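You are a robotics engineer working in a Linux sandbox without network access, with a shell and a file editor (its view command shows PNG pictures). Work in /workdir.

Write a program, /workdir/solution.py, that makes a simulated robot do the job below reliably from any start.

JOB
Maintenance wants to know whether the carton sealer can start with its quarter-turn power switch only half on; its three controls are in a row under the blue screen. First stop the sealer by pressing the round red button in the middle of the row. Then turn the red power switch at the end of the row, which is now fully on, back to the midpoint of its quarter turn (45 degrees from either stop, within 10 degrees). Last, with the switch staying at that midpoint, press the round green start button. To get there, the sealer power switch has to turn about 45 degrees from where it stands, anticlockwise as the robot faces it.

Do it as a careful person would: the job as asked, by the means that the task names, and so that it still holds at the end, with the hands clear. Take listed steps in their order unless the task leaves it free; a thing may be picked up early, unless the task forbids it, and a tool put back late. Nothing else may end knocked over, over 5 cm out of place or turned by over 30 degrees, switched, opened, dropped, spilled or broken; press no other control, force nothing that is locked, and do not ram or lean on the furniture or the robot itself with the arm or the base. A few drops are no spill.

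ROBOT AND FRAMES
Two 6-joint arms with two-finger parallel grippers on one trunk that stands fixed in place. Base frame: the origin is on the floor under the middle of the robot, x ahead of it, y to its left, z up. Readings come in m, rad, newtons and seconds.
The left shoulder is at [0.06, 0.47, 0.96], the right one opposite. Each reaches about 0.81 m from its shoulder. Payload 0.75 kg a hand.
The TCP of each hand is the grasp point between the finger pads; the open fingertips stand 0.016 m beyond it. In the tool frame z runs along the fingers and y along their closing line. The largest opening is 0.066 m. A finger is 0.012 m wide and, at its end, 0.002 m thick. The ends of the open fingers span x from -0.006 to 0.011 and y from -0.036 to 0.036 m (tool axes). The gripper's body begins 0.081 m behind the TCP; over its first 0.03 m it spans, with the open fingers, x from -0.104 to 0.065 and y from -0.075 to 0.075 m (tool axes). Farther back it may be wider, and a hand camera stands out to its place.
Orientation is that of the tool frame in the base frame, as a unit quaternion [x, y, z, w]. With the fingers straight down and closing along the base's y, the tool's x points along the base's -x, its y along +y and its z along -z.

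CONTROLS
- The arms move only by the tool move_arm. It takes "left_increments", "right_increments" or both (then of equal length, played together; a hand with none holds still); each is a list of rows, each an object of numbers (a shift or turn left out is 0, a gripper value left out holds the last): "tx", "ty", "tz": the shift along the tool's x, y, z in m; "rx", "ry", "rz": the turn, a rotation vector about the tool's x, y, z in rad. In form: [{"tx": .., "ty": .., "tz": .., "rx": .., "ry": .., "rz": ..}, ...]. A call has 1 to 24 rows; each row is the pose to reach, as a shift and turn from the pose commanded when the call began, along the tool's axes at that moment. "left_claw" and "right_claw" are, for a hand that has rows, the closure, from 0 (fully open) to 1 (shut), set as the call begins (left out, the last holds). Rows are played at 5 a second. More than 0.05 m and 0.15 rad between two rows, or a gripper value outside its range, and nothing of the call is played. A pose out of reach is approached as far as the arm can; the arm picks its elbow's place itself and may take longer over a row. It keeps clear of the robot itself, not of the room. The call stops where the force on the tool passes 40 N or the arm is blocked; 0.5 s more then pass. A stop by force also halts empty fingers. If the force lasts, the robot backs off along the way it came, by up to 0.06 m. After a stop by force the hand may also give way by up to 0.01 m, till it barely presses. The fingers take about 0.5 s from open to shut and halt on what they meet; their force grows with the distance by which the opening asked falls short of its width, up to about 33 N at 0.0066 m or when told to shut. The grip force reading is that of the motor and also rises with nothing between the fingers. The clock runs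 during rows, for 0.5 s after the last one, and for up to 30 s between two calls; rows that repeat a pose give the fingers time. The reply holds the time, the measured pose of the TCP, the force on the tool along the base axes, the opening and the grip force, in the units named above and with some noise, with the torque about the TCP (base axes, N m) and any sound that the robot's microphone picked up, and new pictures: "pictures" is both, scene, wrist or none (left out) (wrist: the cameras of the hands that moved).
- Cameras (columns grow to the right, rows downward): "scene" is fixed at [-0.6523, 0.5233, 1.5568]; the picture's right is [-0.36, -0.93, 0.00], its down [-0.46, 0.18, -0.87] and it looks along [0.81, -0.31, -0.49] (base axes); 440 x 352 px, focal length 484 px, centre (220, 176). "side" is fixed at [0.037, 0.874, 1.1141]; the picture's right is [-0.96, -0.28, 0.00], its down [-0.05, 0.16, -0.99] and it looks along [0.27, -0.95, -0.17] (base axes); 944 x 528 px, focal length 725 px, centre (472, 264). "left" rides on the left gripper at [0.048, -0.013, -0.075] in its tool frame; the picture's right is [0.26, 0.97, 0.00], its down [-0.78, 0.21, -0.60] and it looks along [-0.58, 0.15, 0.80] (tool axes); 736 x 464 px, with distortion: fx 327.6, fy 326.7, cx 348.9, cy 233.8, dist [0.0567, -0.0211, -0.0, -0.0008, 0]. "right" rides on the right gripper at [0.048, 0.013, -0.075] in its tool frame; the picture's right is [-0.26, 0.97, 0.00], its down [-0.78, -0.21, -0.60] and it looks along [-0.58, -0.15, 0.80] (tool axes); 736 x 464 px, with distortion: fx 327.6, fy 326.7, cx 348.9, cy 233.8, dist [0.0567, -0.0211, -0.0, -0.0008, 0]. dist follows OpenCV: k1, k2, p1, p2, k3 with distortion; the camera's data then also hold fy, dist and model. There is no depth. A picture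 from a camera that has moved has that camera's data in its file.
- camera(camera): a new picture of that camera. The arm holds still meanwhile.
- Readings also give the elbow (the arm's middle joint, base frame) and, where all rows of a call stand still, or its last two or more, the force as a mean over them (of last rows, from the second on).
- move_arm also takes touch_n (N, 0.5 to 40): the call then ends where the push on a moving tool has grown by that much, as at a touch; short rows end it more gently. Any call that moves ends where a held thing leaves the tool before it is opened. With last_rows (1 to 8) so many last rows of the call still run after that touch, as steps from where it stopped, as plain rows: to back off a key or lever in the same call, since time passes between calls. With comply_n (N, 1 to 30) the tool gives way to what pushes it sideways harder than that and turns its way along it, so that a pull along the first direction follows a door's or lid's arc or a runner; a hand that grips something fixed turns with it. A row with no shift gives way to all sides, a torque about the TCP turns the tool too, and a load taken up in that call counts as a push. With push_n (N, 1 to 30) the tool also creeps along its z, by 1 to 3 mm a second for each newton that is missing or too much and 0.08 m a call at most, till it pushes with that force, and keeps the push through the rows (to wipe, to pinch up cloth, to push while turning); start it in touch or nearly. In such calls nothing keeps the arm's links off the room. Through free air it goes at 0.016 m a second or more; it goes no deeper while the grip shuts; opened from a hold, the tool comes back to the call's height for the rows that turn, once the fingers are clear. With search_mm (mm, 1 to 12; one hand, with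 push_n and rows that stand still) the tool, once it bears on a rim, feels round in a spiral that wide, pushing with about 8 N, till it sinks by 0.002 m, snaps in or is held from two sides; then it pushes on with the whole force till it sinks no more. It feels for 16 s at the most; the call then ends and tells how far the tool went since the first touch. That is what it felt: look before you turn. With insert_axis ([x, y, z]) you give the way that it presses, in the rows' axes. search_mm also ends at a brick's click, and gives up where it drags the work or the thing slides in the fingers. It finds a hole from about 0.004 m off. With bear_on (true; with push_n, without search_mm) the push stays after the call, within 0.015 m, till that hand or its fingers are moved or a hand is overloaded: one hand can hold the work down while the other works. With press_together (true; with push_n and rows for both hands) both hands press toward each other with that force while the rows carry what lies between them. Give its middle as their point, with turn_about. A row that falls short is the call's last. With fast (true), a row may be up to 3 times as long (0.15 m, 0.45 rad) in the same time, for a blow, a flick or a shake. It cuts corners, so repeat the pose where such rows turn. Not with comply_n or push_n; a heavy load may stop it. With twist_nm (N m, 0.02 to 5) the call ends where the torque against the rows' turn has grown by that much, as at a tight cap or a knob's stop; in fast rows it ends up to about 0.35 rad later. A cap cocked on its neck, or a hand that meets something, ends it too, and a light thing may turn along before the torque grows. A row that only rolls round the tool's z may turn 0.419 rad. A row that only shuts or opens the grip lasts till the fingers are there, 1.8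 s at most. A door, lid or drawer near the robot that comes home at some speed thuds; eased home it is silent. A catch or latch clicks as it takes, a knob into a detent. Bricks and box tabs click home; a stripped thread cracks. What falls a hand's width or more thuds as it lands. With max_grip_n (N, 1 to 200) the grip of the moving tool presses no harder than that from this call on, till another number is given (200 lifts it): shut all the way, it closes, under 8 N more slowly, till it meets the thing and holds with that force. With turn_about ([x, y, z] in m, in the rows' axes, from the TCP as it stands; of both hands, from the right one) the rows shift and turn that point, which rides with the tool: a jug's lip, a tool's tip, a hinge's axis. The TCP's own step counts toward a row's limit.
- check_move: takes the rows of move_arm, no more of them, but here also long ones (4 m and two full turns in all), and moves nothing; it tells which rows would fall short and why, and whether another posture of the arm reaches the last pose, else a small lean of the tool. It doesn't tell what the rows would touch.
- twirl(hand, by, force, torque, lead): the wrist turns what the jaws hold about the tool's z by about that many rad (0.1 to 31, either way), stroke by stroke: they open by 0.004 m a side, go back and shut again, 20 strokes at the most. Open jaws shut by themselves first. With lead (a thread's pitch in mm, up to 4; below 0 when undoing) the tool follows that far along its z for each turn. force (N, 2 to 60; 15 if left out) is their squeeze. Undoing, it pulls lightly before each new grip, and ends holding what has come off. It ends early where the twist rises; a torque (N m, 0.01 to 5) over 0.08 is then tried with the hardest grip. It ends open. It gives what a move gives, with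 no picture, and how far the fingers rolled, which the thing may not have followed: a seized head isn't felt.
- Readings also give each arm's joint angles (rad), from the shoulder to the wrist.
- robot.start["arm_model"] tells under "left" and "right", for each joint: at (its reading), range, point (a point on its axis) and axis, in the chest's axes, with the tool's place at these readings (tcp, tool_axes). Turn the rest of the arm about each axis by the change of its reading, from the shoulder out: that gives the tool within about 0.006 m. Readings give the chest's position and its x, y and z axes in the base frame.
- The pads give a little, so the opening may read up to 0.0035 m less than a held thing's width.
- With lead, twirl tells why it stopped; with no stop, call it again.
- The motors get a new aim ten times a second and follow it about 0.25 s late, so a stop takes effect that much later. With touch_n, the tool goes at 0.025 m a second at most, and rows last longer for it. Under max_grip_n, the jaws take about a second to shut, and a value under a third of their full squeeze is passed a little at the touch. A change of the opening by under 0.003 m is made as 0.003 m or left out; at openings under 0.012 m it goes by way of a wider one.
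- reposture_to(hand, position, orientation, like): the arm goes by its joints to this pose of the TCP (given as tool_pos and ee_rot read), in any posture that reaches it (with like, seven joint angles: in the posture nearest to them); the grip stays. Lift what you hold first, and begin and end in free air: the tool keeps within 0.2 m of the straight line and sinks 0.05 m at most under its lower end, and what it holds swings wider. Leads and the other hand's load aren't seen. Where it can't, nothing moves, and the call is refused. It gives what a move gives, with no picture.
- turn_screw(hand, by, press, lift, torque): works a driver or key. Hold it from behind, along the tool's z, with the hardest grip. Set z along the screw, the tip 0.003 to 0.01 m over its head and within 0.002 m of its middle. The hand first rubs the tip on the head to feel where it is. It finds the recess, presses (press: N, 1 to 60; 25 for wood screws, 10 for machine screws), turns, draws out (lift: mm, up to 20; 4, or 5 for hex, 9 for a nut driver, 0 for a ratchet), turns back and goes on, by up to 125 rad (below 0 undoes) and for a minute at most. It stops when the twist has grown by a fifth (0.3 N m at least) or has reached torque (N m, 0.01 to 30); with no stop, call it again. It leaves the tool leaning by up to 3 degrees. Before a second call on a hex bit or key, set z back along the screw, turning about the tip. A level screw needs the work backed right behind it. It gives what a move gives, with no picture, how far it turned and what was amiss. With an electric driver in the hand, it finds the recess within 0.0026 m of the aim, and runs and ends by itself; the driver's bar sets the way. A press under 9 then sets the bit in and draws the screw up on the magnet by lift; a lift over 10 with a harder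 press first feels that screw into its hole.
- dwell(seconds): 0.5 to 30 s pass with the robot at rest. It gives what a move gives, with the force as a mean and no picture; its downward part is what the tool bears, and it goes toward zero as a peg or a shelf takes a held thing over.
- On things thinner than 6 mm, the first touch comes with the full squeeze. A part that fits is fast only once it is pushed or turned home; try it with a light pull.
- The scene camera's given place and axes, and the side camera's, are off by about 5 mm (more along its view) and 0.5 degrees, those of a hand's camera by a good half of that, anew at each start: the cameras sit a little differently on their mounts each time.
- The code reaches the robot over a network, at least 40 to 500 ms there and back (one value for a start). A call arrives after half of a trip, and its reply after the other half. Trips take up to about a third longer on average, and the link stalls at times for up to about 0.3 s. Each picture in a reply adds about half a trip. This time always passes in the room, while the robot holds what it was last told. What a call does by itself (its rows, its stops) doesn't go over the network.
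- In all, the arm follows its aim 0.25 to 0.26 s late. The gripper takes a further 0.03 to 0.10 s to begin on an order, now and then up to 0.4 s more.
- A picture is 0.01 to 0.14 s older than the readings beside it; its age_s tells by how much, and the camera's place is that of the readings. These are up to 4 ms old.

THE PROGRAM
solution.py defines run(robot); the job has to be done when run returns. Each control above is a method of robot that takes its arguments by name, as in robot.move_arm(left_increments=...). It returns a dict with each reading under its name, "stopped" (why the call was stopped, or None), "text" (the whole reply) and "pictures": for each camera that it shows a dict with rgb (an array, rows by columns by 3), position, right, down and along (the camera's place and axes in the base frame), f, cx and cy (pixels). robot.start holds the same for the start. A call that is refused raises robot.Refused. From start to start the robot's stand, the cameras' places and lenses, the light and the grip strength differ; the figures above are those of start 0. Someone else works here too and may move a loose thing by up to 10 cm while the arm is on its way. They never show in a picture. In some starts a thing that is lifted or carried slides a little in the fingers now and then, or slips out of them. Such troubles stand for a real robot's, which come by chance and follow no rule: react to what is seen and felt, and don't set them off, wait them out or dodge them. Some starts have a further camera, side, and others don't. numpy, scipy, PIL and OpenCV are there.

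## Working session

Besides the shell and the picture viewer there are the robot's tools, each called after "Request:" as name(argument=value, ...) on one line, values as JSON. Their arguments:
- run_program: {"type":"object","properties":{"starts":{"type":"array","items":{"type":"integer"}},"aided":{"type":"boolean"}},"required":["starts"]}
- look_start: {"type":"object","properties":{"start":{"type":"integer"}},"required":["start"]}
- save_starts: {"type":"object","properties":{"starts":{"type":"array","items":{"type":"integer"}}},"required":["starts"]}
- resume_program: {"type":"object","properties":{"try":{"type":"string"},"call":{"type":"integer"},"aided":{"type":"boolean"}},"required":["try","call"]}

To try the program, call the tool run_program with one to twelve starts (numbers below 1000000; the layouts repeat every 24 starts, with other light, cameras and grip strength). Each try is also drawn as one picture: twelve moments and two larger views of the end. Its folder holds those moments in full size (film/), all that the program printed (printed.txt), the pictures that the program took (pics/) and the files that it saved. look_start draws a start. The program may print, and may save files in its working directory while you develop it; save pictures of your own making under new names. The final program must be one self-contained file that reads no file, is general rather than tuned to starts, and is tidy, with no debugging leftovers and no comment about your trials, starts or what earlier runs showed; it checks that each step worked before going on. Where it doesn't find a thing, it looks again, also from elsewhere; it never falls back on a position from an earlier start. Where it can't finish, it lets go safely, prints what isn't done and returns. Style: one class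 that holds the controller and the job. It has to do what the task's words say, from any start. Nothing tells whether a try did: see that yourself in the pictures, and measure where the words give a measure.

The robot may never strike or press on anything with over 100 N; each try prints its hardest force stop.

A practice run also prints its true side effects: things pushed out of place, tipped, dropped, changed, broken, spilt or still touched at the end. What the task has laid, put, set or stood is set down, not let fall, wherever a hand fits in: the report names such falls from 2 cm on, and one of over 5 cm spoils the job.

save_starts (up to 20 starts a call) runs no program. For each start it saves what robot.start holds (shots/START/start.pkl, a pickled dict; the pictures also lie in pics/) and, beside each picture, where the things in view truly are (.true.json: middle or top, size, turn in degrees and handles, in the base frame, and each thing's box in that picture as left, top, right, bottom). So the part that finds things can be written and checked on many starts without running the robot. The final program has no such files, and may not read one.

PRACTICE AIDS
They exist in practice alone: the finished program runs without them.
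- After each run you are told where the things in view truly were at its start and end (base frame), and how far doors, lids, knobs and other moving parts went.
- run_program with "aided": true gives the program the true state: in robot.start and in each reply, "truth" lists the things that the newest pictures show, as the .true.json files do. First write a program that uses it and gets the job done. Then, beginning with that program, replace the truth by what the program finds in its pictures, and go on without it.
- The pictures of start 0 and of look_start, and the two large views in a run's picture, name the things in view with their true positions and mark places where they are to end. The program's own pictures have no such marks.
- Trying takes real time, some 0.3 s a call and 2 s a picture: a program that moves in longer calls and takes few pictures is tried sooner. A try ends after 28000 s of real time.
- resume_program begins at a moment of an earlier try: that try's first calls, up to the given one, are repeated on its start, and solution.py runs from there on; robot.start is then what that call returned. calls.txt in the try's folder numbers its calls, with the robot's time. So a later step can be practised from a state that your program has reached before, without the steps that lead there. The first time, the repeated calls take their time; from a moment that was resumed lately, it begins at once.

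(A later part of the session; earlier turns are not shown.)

```bash
cd /workdir; ls; wc -l sealer.py; cat sealer.py
```

```text
audit.py
ba.py
c.py
collect.py
dbg_tail.py
dims.py
dims2.py
ex_body.py
ex_head.py
ex_tail.py
f.py
fits.pkl
fits_old.pkl
g.py
g2.py
kin.py
m_left.png
m_right.png
m_scene.png
m_side.png
mg.py
mk.sh
mock.py
mont.py
pics
probe2.pkl
replay.py
runs
sealer.py
sealer_v1.py
sealer_v2.py
shots
solution.py
st4.py
start0
survey.py
t_b.py
t_col.py
t_draw.py
t_find.py
t_look.py
tips.py
tips2.py
tips3.py
util.py
vm.py
z.png
z.py
927 sealer.py
"""Stop the carton sealer, set its power switch half on, and press START.

The fixed cameras find the control panel. From then on the working hand is steered by its own
camera, which fits a model of the panel to the coloured outlines that it sees.

Poses are 4 x 4 matrices. The panel's frame has its origin on the panel's face under the stop
button, x to the right as one faces it, y up and z out of the face. The switch's angle is that of
its white pointer, anticlockwise from x.
"""
import itertools

import cv2
import numpy as np
from numpy.linalg import inv, norm
from scipy.ndimage import binary_fill_holes, binary_opening
from scipy.optimize import least_squares
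from scipy.spatial.transform import Rotation

X, Y, Z = np.eye(3)
HANDS = ("left", "right")
JOINTS = [0, 1, 3, 4, 5, 6]         # the readings' third joint is a fixed one

# The panel, in its own frame (m).
PLACE = {"start": -0.103, "stop": 0.0, "switch": 0.107}
RADIUS = {"start": 0.016, "stop": 0.0176, "switch": 0.0197}
COLOUR = {"start": "green", "stop": "red", "switch": "red", "screen": "blue"}
BUTTON_TOP, DISC_TOP, BAR_TOP, BAR_HALF_WIDTH = 0.016, 0.007, 0.028, 0.0052
BUTTON_SIDE = (0.002, 0.0123)       # between its bezel and its rounded top
POINTER_FROM, POINTER_TO, POINTER_HALF_WIDTH = 0.004, 0.018, 0.0013
SCREEN = ((-0.1727, 0.129), (0.0976, 0.2662), (0.0091,))
HOUSING = ((-0.235, -0.06, -0.6), (0.18, 0.315, 0.012))
CONTROL_ROW = ((-0.125, -0.02, 0.0), (0.13, 0.02, BAR_TOP))

# The robot: boxes in the base frame, and balls (x, y, z, radius) in the tool frame.
REACH = 0.81
DECK = ((-0.23, -0.6, 0.78), (0.18, 0.6, 0.833))
MAST = ((-0.23, -0.04, 0.8), (-0.15, 0.04, 1.7))
FINGER_BALLS = [(0, 0, 0, 0.005)] + [(0.002, y, z, r) for y in (-0.036, 0.036)
                                     for z, r in ((0.008, 0.01), (-0.015, 0.018), (-0.045, 0.026))]
HAND_BALLS = np.array(
    FINGER_BALLS
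    + [(0, y, -0.08, 0.026) for y in (-0.058, -0.03, 0, 0.03, 0.058)]
    + [(0.048, 0, -0.075, 0.025), (-0.09, 0, -0.115, 0.031), (-0.05, 0, -0.125, 0.024)]
    + [(0, 0, z, 0.034) for z in (-0.12, -0.16, -0.2)])
TIP_OUTLINE = np.array([(-0.0044, 0.033, 0), (-0.0017, 0.033, 0.016), (0.0087, 0.033, 0.016),
                        (0.0087, 0.0347, 0.016), (0.0124, 0.04, 0)])
TIP = np.array([0.003, 0, 0.016])   # middle of the shut fingers' end
PAD = np.array([0.003, 0, 0.007])   # the point between the pads that takes the switch

COLOUR_DEPTHS = (1.0, 0.55)         # the usual one, then one for washed-out pictures
GRIP_HEIGHT = 0.019                 # of that point over the panel's face
STANDOFF = 0.055                    # back along the fingers, where work begins and ends
SPARE = 0.02                        # more than that, till the hand has seen the panel
HALF_TURN = np.radians(45)


class Failed(Exception):
    """A step could not be done."""


def unit(v):
    return v / norm(v, axis=-1, keepdims=True)


def turn(axis, angle):
    """Rotation matrix about an axis; a stack of them for an array of angles."""
    return Rotation.from_rotvec(np.multiply.outer(angle, axis)).as_matrix()


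def pose(position=(0, 0, 0), axes=np.eye(3)):
    matrix = np.eye(4)
    matrix[:3, :3], matrix[:3, 3] = axes, position
    return matrix


def moved(frame, points):
    return points @ frame[:3, :3].T + frame[:3, 3]


def rotvec(axes):
    return Rotation.from_matrix(axes).as_rotvec()


def as_rows(steps):
    return [dict(zip(("tx", "ty", "tz", "rx", "ry", "rz"), np.r_[step[:3, 3], rotvec(step[:3, :3])].tolist()))
            for step in steps]


def about_switch(angle):
    """The motion, in the panel's frame, of a thing that turns with the switch."""
    return pose(X * PLACE["switch"], turn(Z, angle)) @ pose(-X * PLACE["switch"])


def box_distance(points, box):
    low, high = np.array(box)
    outside = np.maximum(low - points, points - high)
    return norm(np.maximum(outside, 0), axis=-1) + np.minimum(outside.max(-1), 0)


def corners(spans):
    return np.array(list(itertools.product(*spans)))


def panel_parts(angle):
    """The coloured parts of the panel, each a list of convex solids given by their corners."""
    def cylinder(name, low, high):
        around = np.linspace(0, 2 * np.pi, 24, endpoint=False)
        ring = RADIUS[name] * np.c_[np.cos(around), np.sin(around), 0 * around] + X * PLACE[name]
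        return np.vstack([ring + Z * low, ring + Z * high])

    knob = pose(X * PLACE["switch"], turn(Z, angle))
    bar = ((-RADIUS["switch"], RADIUS["switch"]), (-BAR_HALF_WIDTH, BAR_HALF_WIDTH), (DISC_TOP, BAR_TOP))
    return {"start": [cylinder("start", *BUTTON_SIDE)],
            "stop": [cylinder("stop", *BUTTON_SIDE)],
            "switch": [cylinder("switch", 0, DISC_TOP), moved(knob, corners(bar))],
            "screen": [corners(SCREEN)]}


def camera_pose(picture):
    axes = np.stack([picture["right"], picture["down"], picture["along"]], 1)
    return pose(picture["position"], Rotation.from_matrix(axes).as_matrix())


def lens(picture):
    f = picture["f"]
    matrix = np.array([[f, 0, picture["cx"]], [0, picture.get("fy", f), picture["cy"]], [0, 0, 1]])
    return matrix, np.asarray(picture.get("dist", np.zeros(5)), float)


def to_pixels(picture, points):
    """Where points given in the camera's frame show in the picture."""
    return cv2.projectPoints(points, np.zeros(3), np.zeros(3), *lens(picture))[0][:, 0]


def to_flat(picture, pixels):
    """Pixels as an ideal lens would have them, counted from the picture's centre."""
    if not len(pixels):
        return np.zeros((0, 2))
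    pixels = np.asarray(pixels, float).reshape(-1, 1, 2)
    return cv2.undistortPoints(pixels, *lens(picture))[:, 0] * picture["f"]


def colour_masks(picture, depth):
    """The red, green and screen-blue areas of a picture, with its colour cast taken out.

    `depth` is how deep the green and the blue have to be; glare makes them pale.
    """
    image = cv2.GaussianBlur(picture["rgb"].astype(np.float32), (0, 0), 0.6)
    sample = image[::4, ::4].reshape(-1, 3)
    pale = sample[(sample.min(1) > 0.7 * sample.max(1)) & (sample.max(1) < 250)]
    if len(pale) > 100:
        white = np.median(pale[pale.min(1) >= np.percentile(pale.min(1), 88)], axis=0)
        image *= np.clip(white.mean() / white, (0.96, 0.93, 0.85), (1.18, 1.07, 1.05))
    r, g, b = image.transpose(2, 0, 1)
    blue = (b - r > 0.07 * depth * (b + r)) & (b > g + 10 * depth) & (b > 110)
    if blue.any():
        blue &= b > 0.72 * np.percentile(b[blue], 70)
    masks = {"red": (r - g > 0.17 * (r + g)) & (r > 55) & (b > g - 0.1 * r),
             "green": (g - r > 0.055 * depth * (r + g)) & (g > 80) & (g > 0.97 * b),
             "blue": blue}
    speck = np.ones((3, 3), bool)
    return {name: binary_fill_holes(binary_opening(mask, speck)).astype(np.uint8) for name, mask in masks.items()}


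def blobs(mask, largest):
    """Centres and radii (px) of a mask's biggest blobs; those that meet at a neck are parted."""
    found = []
    for trim in (0, 2, 4):
        core = cv2.erode(mask, np.ones((3, 3), np.uint8), iterations=trim)
        _, _, stats, centres = cv2.connectedComponentsWithStats(core)
        for centre, area in zip(centres[1:], stats[1:, cv2.CC_STAT_AREA]):
            radius = np.sqrt(area / np.pi) + trim
            if radius < largest and all(norm(centre - other[:2]) > 0.5 * other[2] for other in found):
                found.append(np.r_[centre, radius])
    found = np.reshape(sorted(found, key=lambda blob: -blob[2])[:25], (-1, 3))
    return found[:, :2], found[:, 2]


def mask_edges(picture, masks):
    """For each colour, the points on the rim of its areas, about two to three pixels apart."""
    edges = {}
    for name, mask in masks.items():
        rows, columns = np.nonzero(mask[:, 1:] != mask[:, :-1])
        across = np.c_[columns + 0.5, rows]
        rows, columns = np.nonzero(mask[1:] != mask[:-1])
        edges[name] = to_flat(picture, np.vstack([across, np.c_[columns, rows + 0.5]])[::2])
    return edges


def outline(view, solid):
    """The rays from the camera to the corners of a convex solid's outline, in order."""
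    rays = unit(moved(view, solid))
    flat = rays[:, :2] / (rays @ rays.mean(0))[:, None]
    return rays[cv2.convexHull(flat.astype(np.float32), returnPoints=False)[:, 0]]


def outline_gaps(edges, f, view, angle):
    """For each part, how far (px) the edge points of its colour lie outside its outline.

    `view` is the panel's pose in the camera's frame.
    """
    def gap(points, solid):
        rays = outline(view, solid)
        normals = np.cross(rays, np.roll(rays, -1, 0))
        normals *= (-np.sign(normals @ rays.mean(0)) / norm(normals[:, :2], axis=1))[:, None]
        return (points @ normals[:, :2].T + f * normals[:, 2]).max(1)

    return {name: np.min([gap(edges[COLOUR[name]], solid) for solid in solids], axis=0)
            for name, solids in panel_parts(angle).items()}


def fit_panel(edges, f, view, angle, spread, gates):
    """Refine the panel's pose in the camera's frame on the edge points.

    `spread` tells how far its place and axes may be off; `gates` are the shrinking distances (px)
    within which a point is taken to belong to an outline.
    """
    def shifted(x):
        return view @ pose(x[:3], Rotation.from_rotvec(x[3:]).as_matrix())

    x, prior = np.zeros(6), np.diag(np.asarray(spread, float) ** -2)
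    for gate in gates:
        here, *nearby = (outline_gaps(edges, f, shifted(x + step), angle) for step in 1e-5 * np.eye(7, 6, -1))
        hessian, slope = prior.copy(), prior @ x
        for name, gap in here.items():
            if name == "screen" and gate > 20:
                continue
            weight = (np.clip(1 - (gap / gate) ** 2, 0, 1) / gate) ** 2
            jacobian = np.stack([(other[name] - gap) / 1e-5 for other in nearby], 1)
            hessian += jacobian.T @ (jacobian * weight[:, None])
            slope += jacobian.T @ (weight * gap)
        x -= np.linalg.solve(hessian, slope)
    return shifted(x)


def support(edges, f, view, angle):
    """For each part, roughly the share of its outline that edge points lie on."""
    shares = {}
    solids = panel_parts(angle)
    for name, gap in outline_gaps(edges, f, view, angle).items():
        rays = outline(view, np.vstack(solids[name]))
        length = f * norm(rays - np.roll(rays, 1, 0), axis=1).sum()
        shares[name] = min(1.0, np.sum(abs(gap) < 1.5) / (0.63 * length))
    return shares


def pointer_angle(picture, view):
    """The direction of the white pointer on the switch's bar, or None where it doesn't show."""
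    step, play = 0.00025, 0.003
    along, across = np.meshgrid(np.arange(0.001, POINTER_TO, step), np.arange(-0.0035, 0.0036, step))
    template = np.float32((along > POINTER_FROM) & (abs(across) < POINTER_HALF_WIDTH))
    template = cv2.GaussianBlur(template, (0, 0), 1.2)
    window = corners([(0.001 - play, POINTER_TO + play), (-0.0035 - play, 0.0035 + play), (BAR_TOP,)])
    grid = np.float32((window - window[0])[:, :2] / step)
    r, g = cv2.GaussianBlur(picture["rgb"].astype(np.float32), (0, 0), 0.6).transpose(2, 0, 1)[:2]
    paleness = g / (r + g + 10)

    def match(angle):
        points = moved(view @ pose(X * PLACE["switch"], turn(Z, angle)), window)
        if points[:, 2].min() < 0.03:
            return 0
        warp = cv2.getPerspectiveTransform(np.float32(to_pixels(picture, points)), grid)
        top = cv2.warpPerspective(paleness, warp, np.round(grid[-1]).astype(int).tolist(), borderValue=0.5)
        return cv2.matchTemplate(top, template, cv2.TM_CCOEFF_NORMED).max() if top.std() > 0.02 else 0

    rough = max(np.radians(np.arange(-20, 111, 4)), key=match)
    nearby = np.radians(np.arange(-5, 6))
    scores = [match(rough + change) for change in nearby]
    curve = np.polyfit(nearby, scores, 2)
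    if max(scores) < 0.7 or curve[0] >= 0:
        return None
    return rough + np.clip(-curve[1] / (2 * curve[0]), nearby[0], nearby[-1])


def upright(position, out):
    """A panel's pose with the face upright and looking as nearly as may be along `out`."""
    out = unit(out * [1, 1, 0])
    return pose(position, np.stack([np.cross(Z, out), Z, out], 1))


def find_panel(picture, depth, shoulders):
    """The panel in a fixed camera's picture as (merit, pose in the base frame), or None.

    Any two blobs, taken for two controls of a level row, give a pose. Those within reach that put
    the screen on blue are fitted, and the one with most of its outlines seen is kept.
    """
    masks, camera, f = colour_masks(picture, depth), camera_pose(picture), picture["f"]
    rays = {}
    for colour in ("red", "green"):
        centres, sizes = blobs(masks[colour], 0.08 * f)
        flat = to_flat(picture, centres)
        directions = unit(np.c_[flat / f, np.ones(len(flat))]) @ camera[:3, :3].T
        rays[colour] = list(zip(directions, sizes / f))

    on_screen = corners([np.linspace(*span, 9)[1:-1] for span in SCREEN[:2]] + [SCREEN[2]])
    guesses = []
    for first, second in itertools.combinations(PLACE, 2):
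        for (a, size_a), (b, size_b) in itertools.product(rays[COLOUR[first]], rays[COLOUR[second]]):
            if a is b or a[2] * b[2] <= 0:
                continue
            along = b * a[2] / b[2] - a
            distance = (PLACE[second] - PLACE[first]) / norm(along)
            if not all(0.007 < size * distance < 0.03 for size in (size_a, size_b)):
                continue
            panel = upright(camera[:3, 3] + a * distance, np.cross(along, Z))
            panel = panel @ pose((-PLACE[first], 0, -0.012))
            points = moved(inv(camera) @ panel, on_screen)
            facing = points[:, 2].min() > 0.05 and moved(inv(panel), camera[:3, 3])[2] > 0
            if not facing or norm(shoulders - panel[:3, 3], axis=1).min() > REACH:
                continue
            pixels = np.round(to_pixels(picture, points)).astype(int)
            pixels = pixels[np.all((pixels >= 0) & (pixels < masks["blue"].shape[::-1]), axis=1)]
            guesses.append((np.count_nonzero(masks["blue"][pixels[:, 1], pixels[:, 0]]), panel))

    edges, found = mask_edges(picture, masks), []
    for blue, panel in sorted(guesses, key=lambda guess: -guess[0])[:6]:
        if blue < 3:
            break
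        view = fit_panel(edges, f, inv(camera) @ panel, 0, (0.05,) * 3 + (0.01, 0.2, 0.01),
                         (12, 12, 8, 8, 5, 5, 3, 3, 2))
        seen = support(edges, f, view, 0)
        controls = sorted(seen[name] for name in PLACE)
        if controls[1] > 0.4 and seen["screen"] > (0.05 if controls[0] > 0.4 else 0.2):
< truncated lines 374-680 >
..._to(
                            hand=hand, position=tcp[0].tolist(), like=np.insert(q, 2, 0).tolist(),
                            orientation=Rotation.from_matrix(axes[0]).as_quat().tolist())
                        if self.state["stopped"]:
                            raise self.robot.Refused(self.state["stopped"])
            except self.robot.Refused as reason:
                print(f"The {hand} arm takes another way: {reason}")
                continue
            if abs(self.joints(hand) - goal).max() < 0.2:
                return
        raise Failed(f"the {hand} arm can't get into its posture")

    def play(self, hand, steps, **options):
        """Move a hand through poses given in the frame of its commanded pose."""
        self.state = self.robot.move_arm(**{hand + "_increments": as_rows(steps)}, **options)
        self.clicks += "click" in self.state["text"]

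    def drive(self, aims):
        """Command the working arm through rows of joint angles."""
        limits = self.arms[self.hand]["range"]
        aims = np.clip(np.vstack([aims, aims[-1]]), limits[:, 0] + 0.02, limits[:, 1] - 0.02)
        tcp, axes, _, _ = self.forward(self.hand, np.vstack([self.aim, aims]))
        poses = np.array([pose(*entry) for entry in zip(tcp, axes)])
        self.play(self.hand, inv(poses[0]) @ poses[1:])
        self.aim = self.posture() + self.lead.mean(0) if self.state["stopped"] else aims[-1]

    def posture(self, poses=None):
        """The working arm's joint angles for a stack of poses as read, or for its present pose."""
        if poses is None:
            return self.posture(self.tool_read(self.hand)[None])[0]
        q = self.inverse(self.hand, poses, self.wrist)
        if q is None:
            raise Failed("the hand would be out of its reach")
        return q

    def note_lead(self, way):
        """Note how far the command is ahead of the joints that have just turned one `way` or the other."""
        lead = np.clip(self.aim - self.posture(), -0.07, 0.07)
        down, up = (lead, lead) if self.lead is None else self.lead
        self.lead = np.array([np.where(way < 0, lead, np.minimum(down, lead)),
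                              np.where(way > 0, lead, np.maximum(up, lead))])

    def move_to(self, tool, speed=0.015, in_free_air=True):
        """Move the working tool in a line to a pose in the panel's frame, at `speed` m a row.

        Friction holds each joint until its command is some way ahead. That slack is taken up
        first, or the hand would leave the line whenever a joint has to turn back.
        """
        start = self.tool_read(self.hand)
        step = inv(start) @ self.as_read(tool)
        shift, rotation = step[:3, 3], rotvec(step[:3, :3])
        count = min(21, int(max(norm(shift) / speed, norm(rotation) / 0.07)) + 1)
        q = self.posture(np.array([start @ pose(share * shift, turn(rotation, share))
                                   for share in np.linspace(0, 1, count + 1)]))
        way = np.sign(q[-1] - q[0]) * (abs(q[-1] - q[0]) > 0.002)
        aims = q + np.select([way < 0, way > 0], list(self.lead), np.clip(self.aim - q[0], *self.lead))
        self.drive(np.vstack([(self.aim + aims[0]) / 2, aims]))
        if in_free_air and not self.state["stopped"]:
            self.note_lead(way)

    def set_jaws(self, closure):
        self.play(self.hand, [pose()] * 3, **{self.hand + "_claw": closure})

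    def tilt_from(self, tool):
        return norm(rotvec(self.tool_now()[:3, :3].T @ tool[:3, :3]))

    def eased(self, tool):
        """The pose with the tool's axes as they are, if those will do: the wrist has some play."""
        return tool if self.tilt_from(tool) > np.radians(3) else pose(tool[:3, 3], self.tool_now()[:3, :3])

    def steer_to(self, tool, tolerance, speed=0.015):
        """Move, look and correct till the tool is truly at a pose; tell whether it got there."""
        for attempt in range(7):
            self.move_to(self.eased(tool), speed)
            if self.state["stopped"] or not self.look():
                return False
            miss = norm(self.tool_now()[:3, 3] - tool[:3, 3])
            if miss < tolerance + 0.0003 * attempt and self.tilt_from(tool) < np.radians(4):
                return True
        return False

    def draw_back(self):
        """Take the fingers straight off the panel in short steps, and then back along themselves."""
        if self.near_panel:
            tool = self.tool_now()
            for height in (0.005, 0.012, 0.02):
                self.move_to(pose(height * Z) @ tool, speed=0.005, in_free_air=height > 0.005)
            self.move_to(pose(0.02 * Z) @ tool @ pose(-Z * (STANDOFF - 0.02)))
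            self.near_panel = False

    # Seeing

    def picture(self, camera):
        return self.robot.camera(camera=camera)["pictures"][camera]

    def locate_panel(self):
        """Find the panel with the fixed cameras; lift the hands out of their view if need be."""
        pictures = {name: picture for name, picture in self.robot.start["pictures"].items() if name not in HANDS}
        shoulders = np.array([arm["shoulder"] for arm in self.arms.values()])
        for attempt in range(4):
            for depth in COLOUR_DEPTHS:
                found = {name: entry for name, picture in pictures.items()
                         if (entry := find_panel(picture, depth, shoulders))}
                if found:
                    best = max(found.values(), key=lambda entry: entry[0])[1]
                    weights = [(merit * pictures[name]["f"]) ** 2 * (norm((panel - best)[:3, 3]) < 0.04)
                               for name, (merit, panel) in found.items()]
                    mean = np.average([panel for _, panel in found.values()], axis=0, weights=weights)
                    self.panel = upright(mean[:3, 3], mean[:3, 2])
                    return
            if attempt:
                for hand in HANDS:
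                    upward = self.tool_read(hand)[:3, :3].T @ Z
                    self.play(hand, [pose(height * upward) for height in (0.02, 0.04, 0.06)], touch_n=15)
            pictures = {name: self.picture(name) for name in pictures}
        raise Failed("the control panel was not found")

    def look(self, at_pointer=False):
        """Learn from the hand camera where the tool truly is and how the switch stands.

        Near the panel the fingers hide much of it; there one control will do, and the tool's axes
        are kept much as they were found farther out. Tells whether the panel was made out, and
        with `at_pointer` the switch's pointer too.
        """
        picture = self.picture(self.hand)
        camera = camera_pose(picture)
        if self.given_mount is None:
            self.given_mount = inv(self.tool_read(self.hand)) @ camera
        if self.mount is None and self.state[self.hand + "_finger_gap"] > 0.064:
            self.mount = find_fingertips(picture, self.given_mount)
        mount = self.given_mount if self.mount is None else self.mount
        read = camera @ inv(self.given_mount)
        expected = inv(pose(read[:3, 3] + self.offset, self.skew @ read[:3, :3]) @ mount) @ self.panel

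        spread = (0.015,) * 3 + (0.004 if self.near_panel else 0.05,) * 3
        for depth in COLOUR_DEPTHS:
            view, pointer, seen = track_panel(picture, depth, expected, self.angle, spread)
            controls = sorted(seen[name] for name in PLACE)
            if controls[2] > 0.55 and (self.near_panel or controls[1] > 0.35 or seen["screen"] > 0.15):
                true = self.panel @ inv(mount @ view)
                self.offset, self.skew = true[:3, 3] - read[:3, 3], true[:3, :3] @ read[:3, :3].T
                self.angle = self.angle if pointer is None else pointer
                return pointer is not None or not at_pointer
        return False

    # The job

    def park_idle_arm(self):
        """Take the other arm the shortest way out of the working arm's room."""
        idle = self.other(self.hand)
        strokes = [self.inverse(self.hand, self.panel @ self.stroke(control, tool), self.wrist)
                   for control, tool in self.work.items()]
        busy = np.vstack([stroke[[0, -1]] for stroke in strokes] + [self.joints(self.hand)])
        now = self.joints(idle)
        if self.distance_to(idle, now, self.hand, busy)[0] > 0.15 and self.clearance(idle, now)[0] > 0.03:
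            return
        q = now + self.random.normal(size=(3000, 6)) * (0.6, 0.6, 0.6, 0, 0.4, 0.6)
        q = q[(self.joint_room(idle, q) > 0.15) & (self.clearance(idle, q) > 0.07)]
        q = q[self.forward(idle, q)[0][:, 2] > self.panel[2, 3] + 0.1]
        if not len(q):
            raise Failed(f"no place for the {idle} arm")
        crowding = np.maximum(0.2 - self.distance_to(idle, q, self.hand, busy), 0)
        self.swing(idle, q[np.argmin(norm(q - now, axis=1) + 20 * crowding + 10 * self.depth_behind(idle, q))])

    def face(self, control, change=pose()):
        """Bring the open hand to its standoff before a control, with the panel in view.

        `change` moves that pose in the panel's frame.
        """
        for aside in ((0, 0, 0), (0, 0.02, 0.01), (0.025, 0.02, 0.01), (-0.025, 0.02, 0.01)):
            self.choose_tilt(control)
            standoff = change @ self.work[control] @ pose(-Z * STANDOFF)
            wary = standoff if self.offset.any() else standoff @ pose(-Z * SPARE)
            self.aim = self.posture(self.as_read(pose(aside) @ wary)[None])[0]
            self.swing(self.hand, self.aim)
            self.note_lead(np.zeros(6))
            if self.look() and self.steer_to(standoff, 0.006):
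                return
        raise Failed(f"the hand can't be brought before the {control} control by sight")

    def push_button(self, tool):
        """Push in short steps till the button clicks and bottoms; tell whether it clicked."""
        force, before = self.hand + "_contact_force", self.clicks
        self.move_to(self.eased(pose(0.004 * Z) @ tool), speed=0.005, in_free_air=False)
        free, read = self.panel[:3, 2] @ self.state[force], self.tool_read(self.hand)
        here, deeper = self.posture(np.array([read, pose(-0.0015 * self.panel[:3, 2]) @ read]))
        for _ in range(14):
            clicked = self.clicks > before
            self.drive([self.aim + deeper - here])
            push = self.panel[:3, 2] @ self.state[force] - free
            depth = BUTTON_TOP - moved(self.tool_now(), TIP)[2]
            if self.state["stopped"] or push > (10 if clicked else 22) or depth > 0.01:
                break
        return self.clicks > before

    def press(self, button):
        for _ in range(3):
            self.face(button)
            self.near_panel = True
            tool, clicked = self.work[button], False
            if self.steer_to(pose(0.016 * Z) @ tool, 0.004):
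                self.set_jaws(1.0)
                clicked = self.push_button(tool)
            self.draw_back()
            self.set_jaws(0.0)
            if clicked:
                print(f"The {button} button clicked.")
                return
        raise Failed(f"the {button} button did not click")

    def holds_switch(self):
        return abs(self.state[self.hand + "_finger_gap"] - 2 * RADIUS["switch"]) < 0.005

    def grip_switch(self):
        """Close in on the switch and take its bar by the two ends, if the hand gets there."""
        tool = about_switch(self.angle) @ self.work["switch"]
        self.near_panel = True
        stages = ((0.03, 0.004), (0.013, 0.004), (0, 0.003))
        if all(self.steer_to(tool @ pose(-back * Z), tolerance, speed=0.007) for back, tolerance in stages):
            self.set_jaws(1.0)

    def turn_held_switch(self):
        """Roll the hand about the switch's axis, in steps checked on the pointer."""
        for _ in range(7):
            if not self.holds_switch() or self.state["stopped"] or not self.look(at_pointer=True):
                return
            step = np.clip(self.goal - self.angle, -np.radians(16), np.radians(16))
            if abs(step) < np.radians(1.5):
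                return
            self.move_to(about_switch(step) @ self.tool_now(), speed=0.005, in_free_air=False)
            self.angle += step

    def read_switch(self):
        """The switch's angle, seen with the fingers off it; from other places too if need be."""
        for aside in (None, (0, 0, 0), (0, -0.015, 0.01), (0.02, 0.015, 0.01)):
            if aside:
                self.face("switch", pose(aside))
            if self.look(at_pointer=True):
                return self.angle
        raise Failed("the switch's pointer can't be seen")

    def switch_is_half_on(self, tolerance):
        miss = self.read_switch() - self.goal
        print(f"The switch stands {np.degrees(HALF_TURN + miss):.1f} degrees back from fully on.")
        return abs(miss) < np.radians(tolerance)

    def set_switch_half_on(self):
        self.face("switch")
        self.goal = np.clip(self.read_switch(), -0.05, 0.05) + HALF_TURN
        for _ in range(5):
            self.grip_switch()
            self.turn_held_switch()
            self.set_jaws(0.0)
            self.draw_back()
            if self.switch_is_half_on(tolerance=4.5):
                return
            self.face("switch", about_switch(self.angle))
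        raise Failed("the switch does not stay at its midpoint")

    def get_ready(self):
        self.locate_panel()
        self.plan_work()
        self.park_idle_arm()

    def stand_clear(self):
        """End with the hand well off the panel, where it has the switch in view."""
        self.face("switch")
        self.move_to(self.work["switch"] @ pose(-Z * (STANDOFF + 0.04)))
        if not self.switch_is_half_on(tolerance=9):
            raise Failed("the switch has left its midpoint")

    def let_go(self):
        if self.near_panel:
            if self.state[self.hand + "_finger_gap"] > 0.01:
                self.set_jaws(0.0)
            self.draw_back()

    def run(self):
        steps = [("find the panel and make room", self.get_ready),
                 ("press STOP", lambda: self.press("stop")),
                 ("turn the power switch to its midpoint", self.set_switch_half_on),
                 ("press START", lambda: self.press("start")),
                 ("stand clear with the switch at its midpoint", self.stand_clear)]
        for index, (_, step) in enumerate(steps):
            try:
                step()
            except (Failed, self.robot.Refused) as reason:
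                try:
                    self.let_go()
                except self.robot.Refused as refusal:
                    print(f"The hand could not draw back: {refusal}")
                print(f"Gave up: {reason}. Not done: " + "; ".join(name for name, _ in steps[index:]) + ".")
                return
        print("Done: sealer stopped, power switch half on, START pressed.")


def run(robot):
    SealerJob(robot).run()
```

```bash
cd /workdir; cat dbg_tail.py; cat mk.sh; cat replay.py; cat collect.py; cat t_find.py; cat audit.py
```

```text
np.set_printoptions(precision=1, suppress=True, linewidth=220)
_track, LAST = track_panel, {}


def track_panel(*args):
    view, pointer, seen = _track(*args)
    LAST["seen"] = dict(seen, pointer=pointer is not None)
    return view, pointer, seen


class Debug(SealerJob):
    def where(self):
        t = self.tool_now()
        z = t[:3, 2]
        return "tip %s p%.1f y%.1f r%.1f" % (moved(t, TIP) * 1000, np.degrees(np.arcsin(-z[1])),
                                           np.degrees(np.arctan2(-z[0], -z[2])), np.degrees(np.arctan2(-t[1, 1], -t[0, 1])))

    def force(self):
        return "F %s" % (self.panel[:3, :3].T @ self.state[self.hand + "_contact_force"])

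    def look(self, at_pointer=False):
        ok = super().look(at_pointer)
        print("   look%s %s t=%.1f" % ("N" if self.near_panel else " ", "ok" if ok else "NONE", self.state["clock"]), self.where(),
              "off", self.offset * 1000, "skew", np.degrees(rotvec(self.skew)), "ang %.1f" % np.degrees(self.angle),
              " ".join("%.2f" % v for v in LAST["seen"].values()), "" if self.mount is not None else "NOMOUNT")
        return ok

    def play(self, hand, steps, **options):
        super().play(hand, steps, **options)
        s = self.state
        notes = [l for l in s["text"].splitlines() if any(w in l for w in ("heard", "short", "reach"))]
        if hand != self.hand:
            print("  play", hand, s["stopped"], notes)
            return
        print("  play %2d" % len(steps), steps[-1][:3, 3] * 1000, np.degrees(rotvec(steps[-1][:3, :3])), "->", self.where(), self.force(),
              "gap %.1f" % (1000 * s[hand + "_finger_gap"]), "STOPPED " + str(s["stopped"]) if s["stopped"] else "", notes or "")

    def move_to(self, tool, speed=0.015, in_free_air=True):
        print(" move_to", moved(tool, TIP) * 1000, "lead", np.degrees(self.lead[0]), np.degrees(self.lead[1]))
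        super().move_to(tool, speed, in_free_air)

    def swing(self, hand, goal):
        print("swing", hand, np.degrees(goal))
        super().swing(hand, goal)
        print("   reached", np.degrees(self.joints(hand) - goal), "t=%.1f" % self.state["clock"])

    def get_ready(self):
        super().get_ready()
        print("panel", self.panel[:3, 3] * 1000, self.panel[:3, 2] * 100, self.hand, self.wrist,
              [(round(np.degrees(np.arcsin(-t[1, 2]))), round(np.degrees(np.arctan2(-t[0, 2], -t[2, 2])))) for t in self.work.values()])


def run(robot):
    Debug(robot).run()
#!/bin/sh
cat sealer.py dbg_tail.py > solution.py
import sys,glob,cv2,re,numpy as np,sealer as S,time
from dims import readpic
from util import load,frame
from numpy.linalg import inv
from scipy.spatial.transform import Rotation
from t_draw import draw
np.set_printoptions(precision=1,suppress=True,linewidth=220)
_tp=S.track_panel;LAST={}
def tp(*a):
    v,p,seen=_tp(*a);LAST['seen']=dict(seen,pointer=p is not None);return v,p,seen
S.track_panel=tp
class Rb:
    class Refused(Exception):pass
def replay(d,keep=(),verbose=True):
    i=int(d.split('start')[1]);s,th=load(i);rb=Rb();rb.start=s;j=S.SealerJob(rb);j.locate_panel();j.hand='left'
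    gm=inv(j.tool_read('left'))@S.camera_pose(s['pictures']['left']);ims=[];out=[]
    for f in sorted(glob.glob(f'runs/{d}/pics/*_left.png'))[1:]:
        k=int(f.split('/')[-1][:3]);p=readpic(f);rb.camera=lambda camera:{'pictures':{'left':p}}
        T=S.camera_pose(p)@inv(gm);j.state=dict(s);j.state['left_tool_pos']=T[:3,3];j.state['left_ee_rot']=Rotation.from_matrix(T[:3,:3]).as_quat()
        j.near_panel=bool(out) and S.moved(j.tool_now(),S.TIP)[2]<.048
        t0=time.process_time();ok=j.look();seen=LAST['seen'] if ok else None;t0=time.process_time()-t0
        t=j.tool_now();out.append((k,seen,j.offset.copy(),S.rotvec(j.skew),j.angle,j.near_panel))
        if verbose: print(k,'N' if j.near_panel else ' ','tip',S.moved(t,S.TIP)*1000,'off',j.offset*1000,'skew',np.degrees(S.rotvec(j.skew)),'ang %.1f'%np.degrees(j.angle),'NONE' if seen is None else ' '.join('%.2f'%v for v in seen.values()),'%.2fs'%t0)
        if k in keep:
            im=draw(p,inv(t@(j.mount if j.mount is not None else gm)),j.angle,k=1);cv2.putText(im,f'{d}:{k}',(5,20),0,.6,(0,255,255),2);ims.append(im)
    return ims,out
if __name__=='__main__':
    ims=[]
    for a in sys.argv[1:]:
        d,*ks=a.split(':');print(d);ims+=replay(d,set(map(int,ks)))[0]
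    if ims:
        while len(ims)%2: ims.append(ims[0]*0)
        cv2.imwrite('z.png',np.vstack([np.hstack(ims[i:i+2]) for i in range(0,len(ims),2)]))
import sealer as S,numpy as np,replay,glob,pickle,sys
from multiprocessing import Pool
def one(d):
    orig=replay._tp;rec=[]
    def tp(p,depth,expected,angle,spread):
        r=orig(p,depth,expected,angle,spread);replay.LAST['seen']=dict(r[2],pointer=r[1] is not None)
        if depth==1: rec.append(dict(d=d,edges=S.mask_edges(p,S.colour_masks(p,1.)),f=p['f'],view=r[0],angle=angle if r[1] is None else r[1],seen=r[2],near=spread[3]<.01,expected=expected))
        return r
    S.track_panel=tp;replay.replay(d,verbose=False);return rec
if __name__=='__main__':
    ds=[d[5:] for d in sorted(glob.glob('runs/013_*')+glob.glob('runs/010_start[025]'))]
    with Pool(4) as P: R=sum(P.map(one,ds),[])
    pickle.dump(R,open('fits.pkl','wb'));print(len(R))
from util import load,frame,STARTS
import sealer as S,numpy as np,time,sys
np.set_printoptions(precision=0,suppress=True,linewidth=200)
for i in STARTS:
    if len(sys.argv)>1 and i<int(sys.argv[1]): continue
    s,th=load(i);o,r,n=frame(th);out=f'{i:3d} '
    for c in ('scene','side'):
      if c not in s['pictures']: out+='-- no side';continue
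      out+=c+' '
      for d in (1,.55):
        e=S.find_panel(s['pictures'][c],d)
        if e is None: out+=f'NONE'.ljust(30);continue
        m,P=e;out+=f'{m:.1f} {(P[:3,3]-o)*1000} {np.degrees(np.cross(-n,P[:3,2])[2]):.1f}'.ljust(30)
    print(out)
import sys,glob,re,numpy as np
for d in sorted(glob.glob(f'runs/{sys.argv[1]}_*')):
    L=open(d+'/printed.txt').read().splitlines()
    t='\n'.join(L)
    F=[[float(x) for x in m.split()] for m in re.findall(r'F \[(.*?)\]',t)]
    grips=sum(1 for l in L if re.match(r'  play  3',l) and 30<float(re.search(r'gap ([-\d.]+)',l)[1])<50) if F else -1
    print(d,'none',t.count('NONE'),'nomount',t.count('NOMOUNT'),'stopped',t.count('STOPPED'),'way',t.count('another way'),'short',t.count('short by'),'heard',re.findall(r'heard: ([\w ,]+)',t),'swings',t.count('swing'),'grips',grips,'looks',t.count('look'),'Fmax',np.linalg.norm(F,axis=1).max().round() if F else '',re.findall(r'stands ([\d.]+)',t),L[-1][:30])
```

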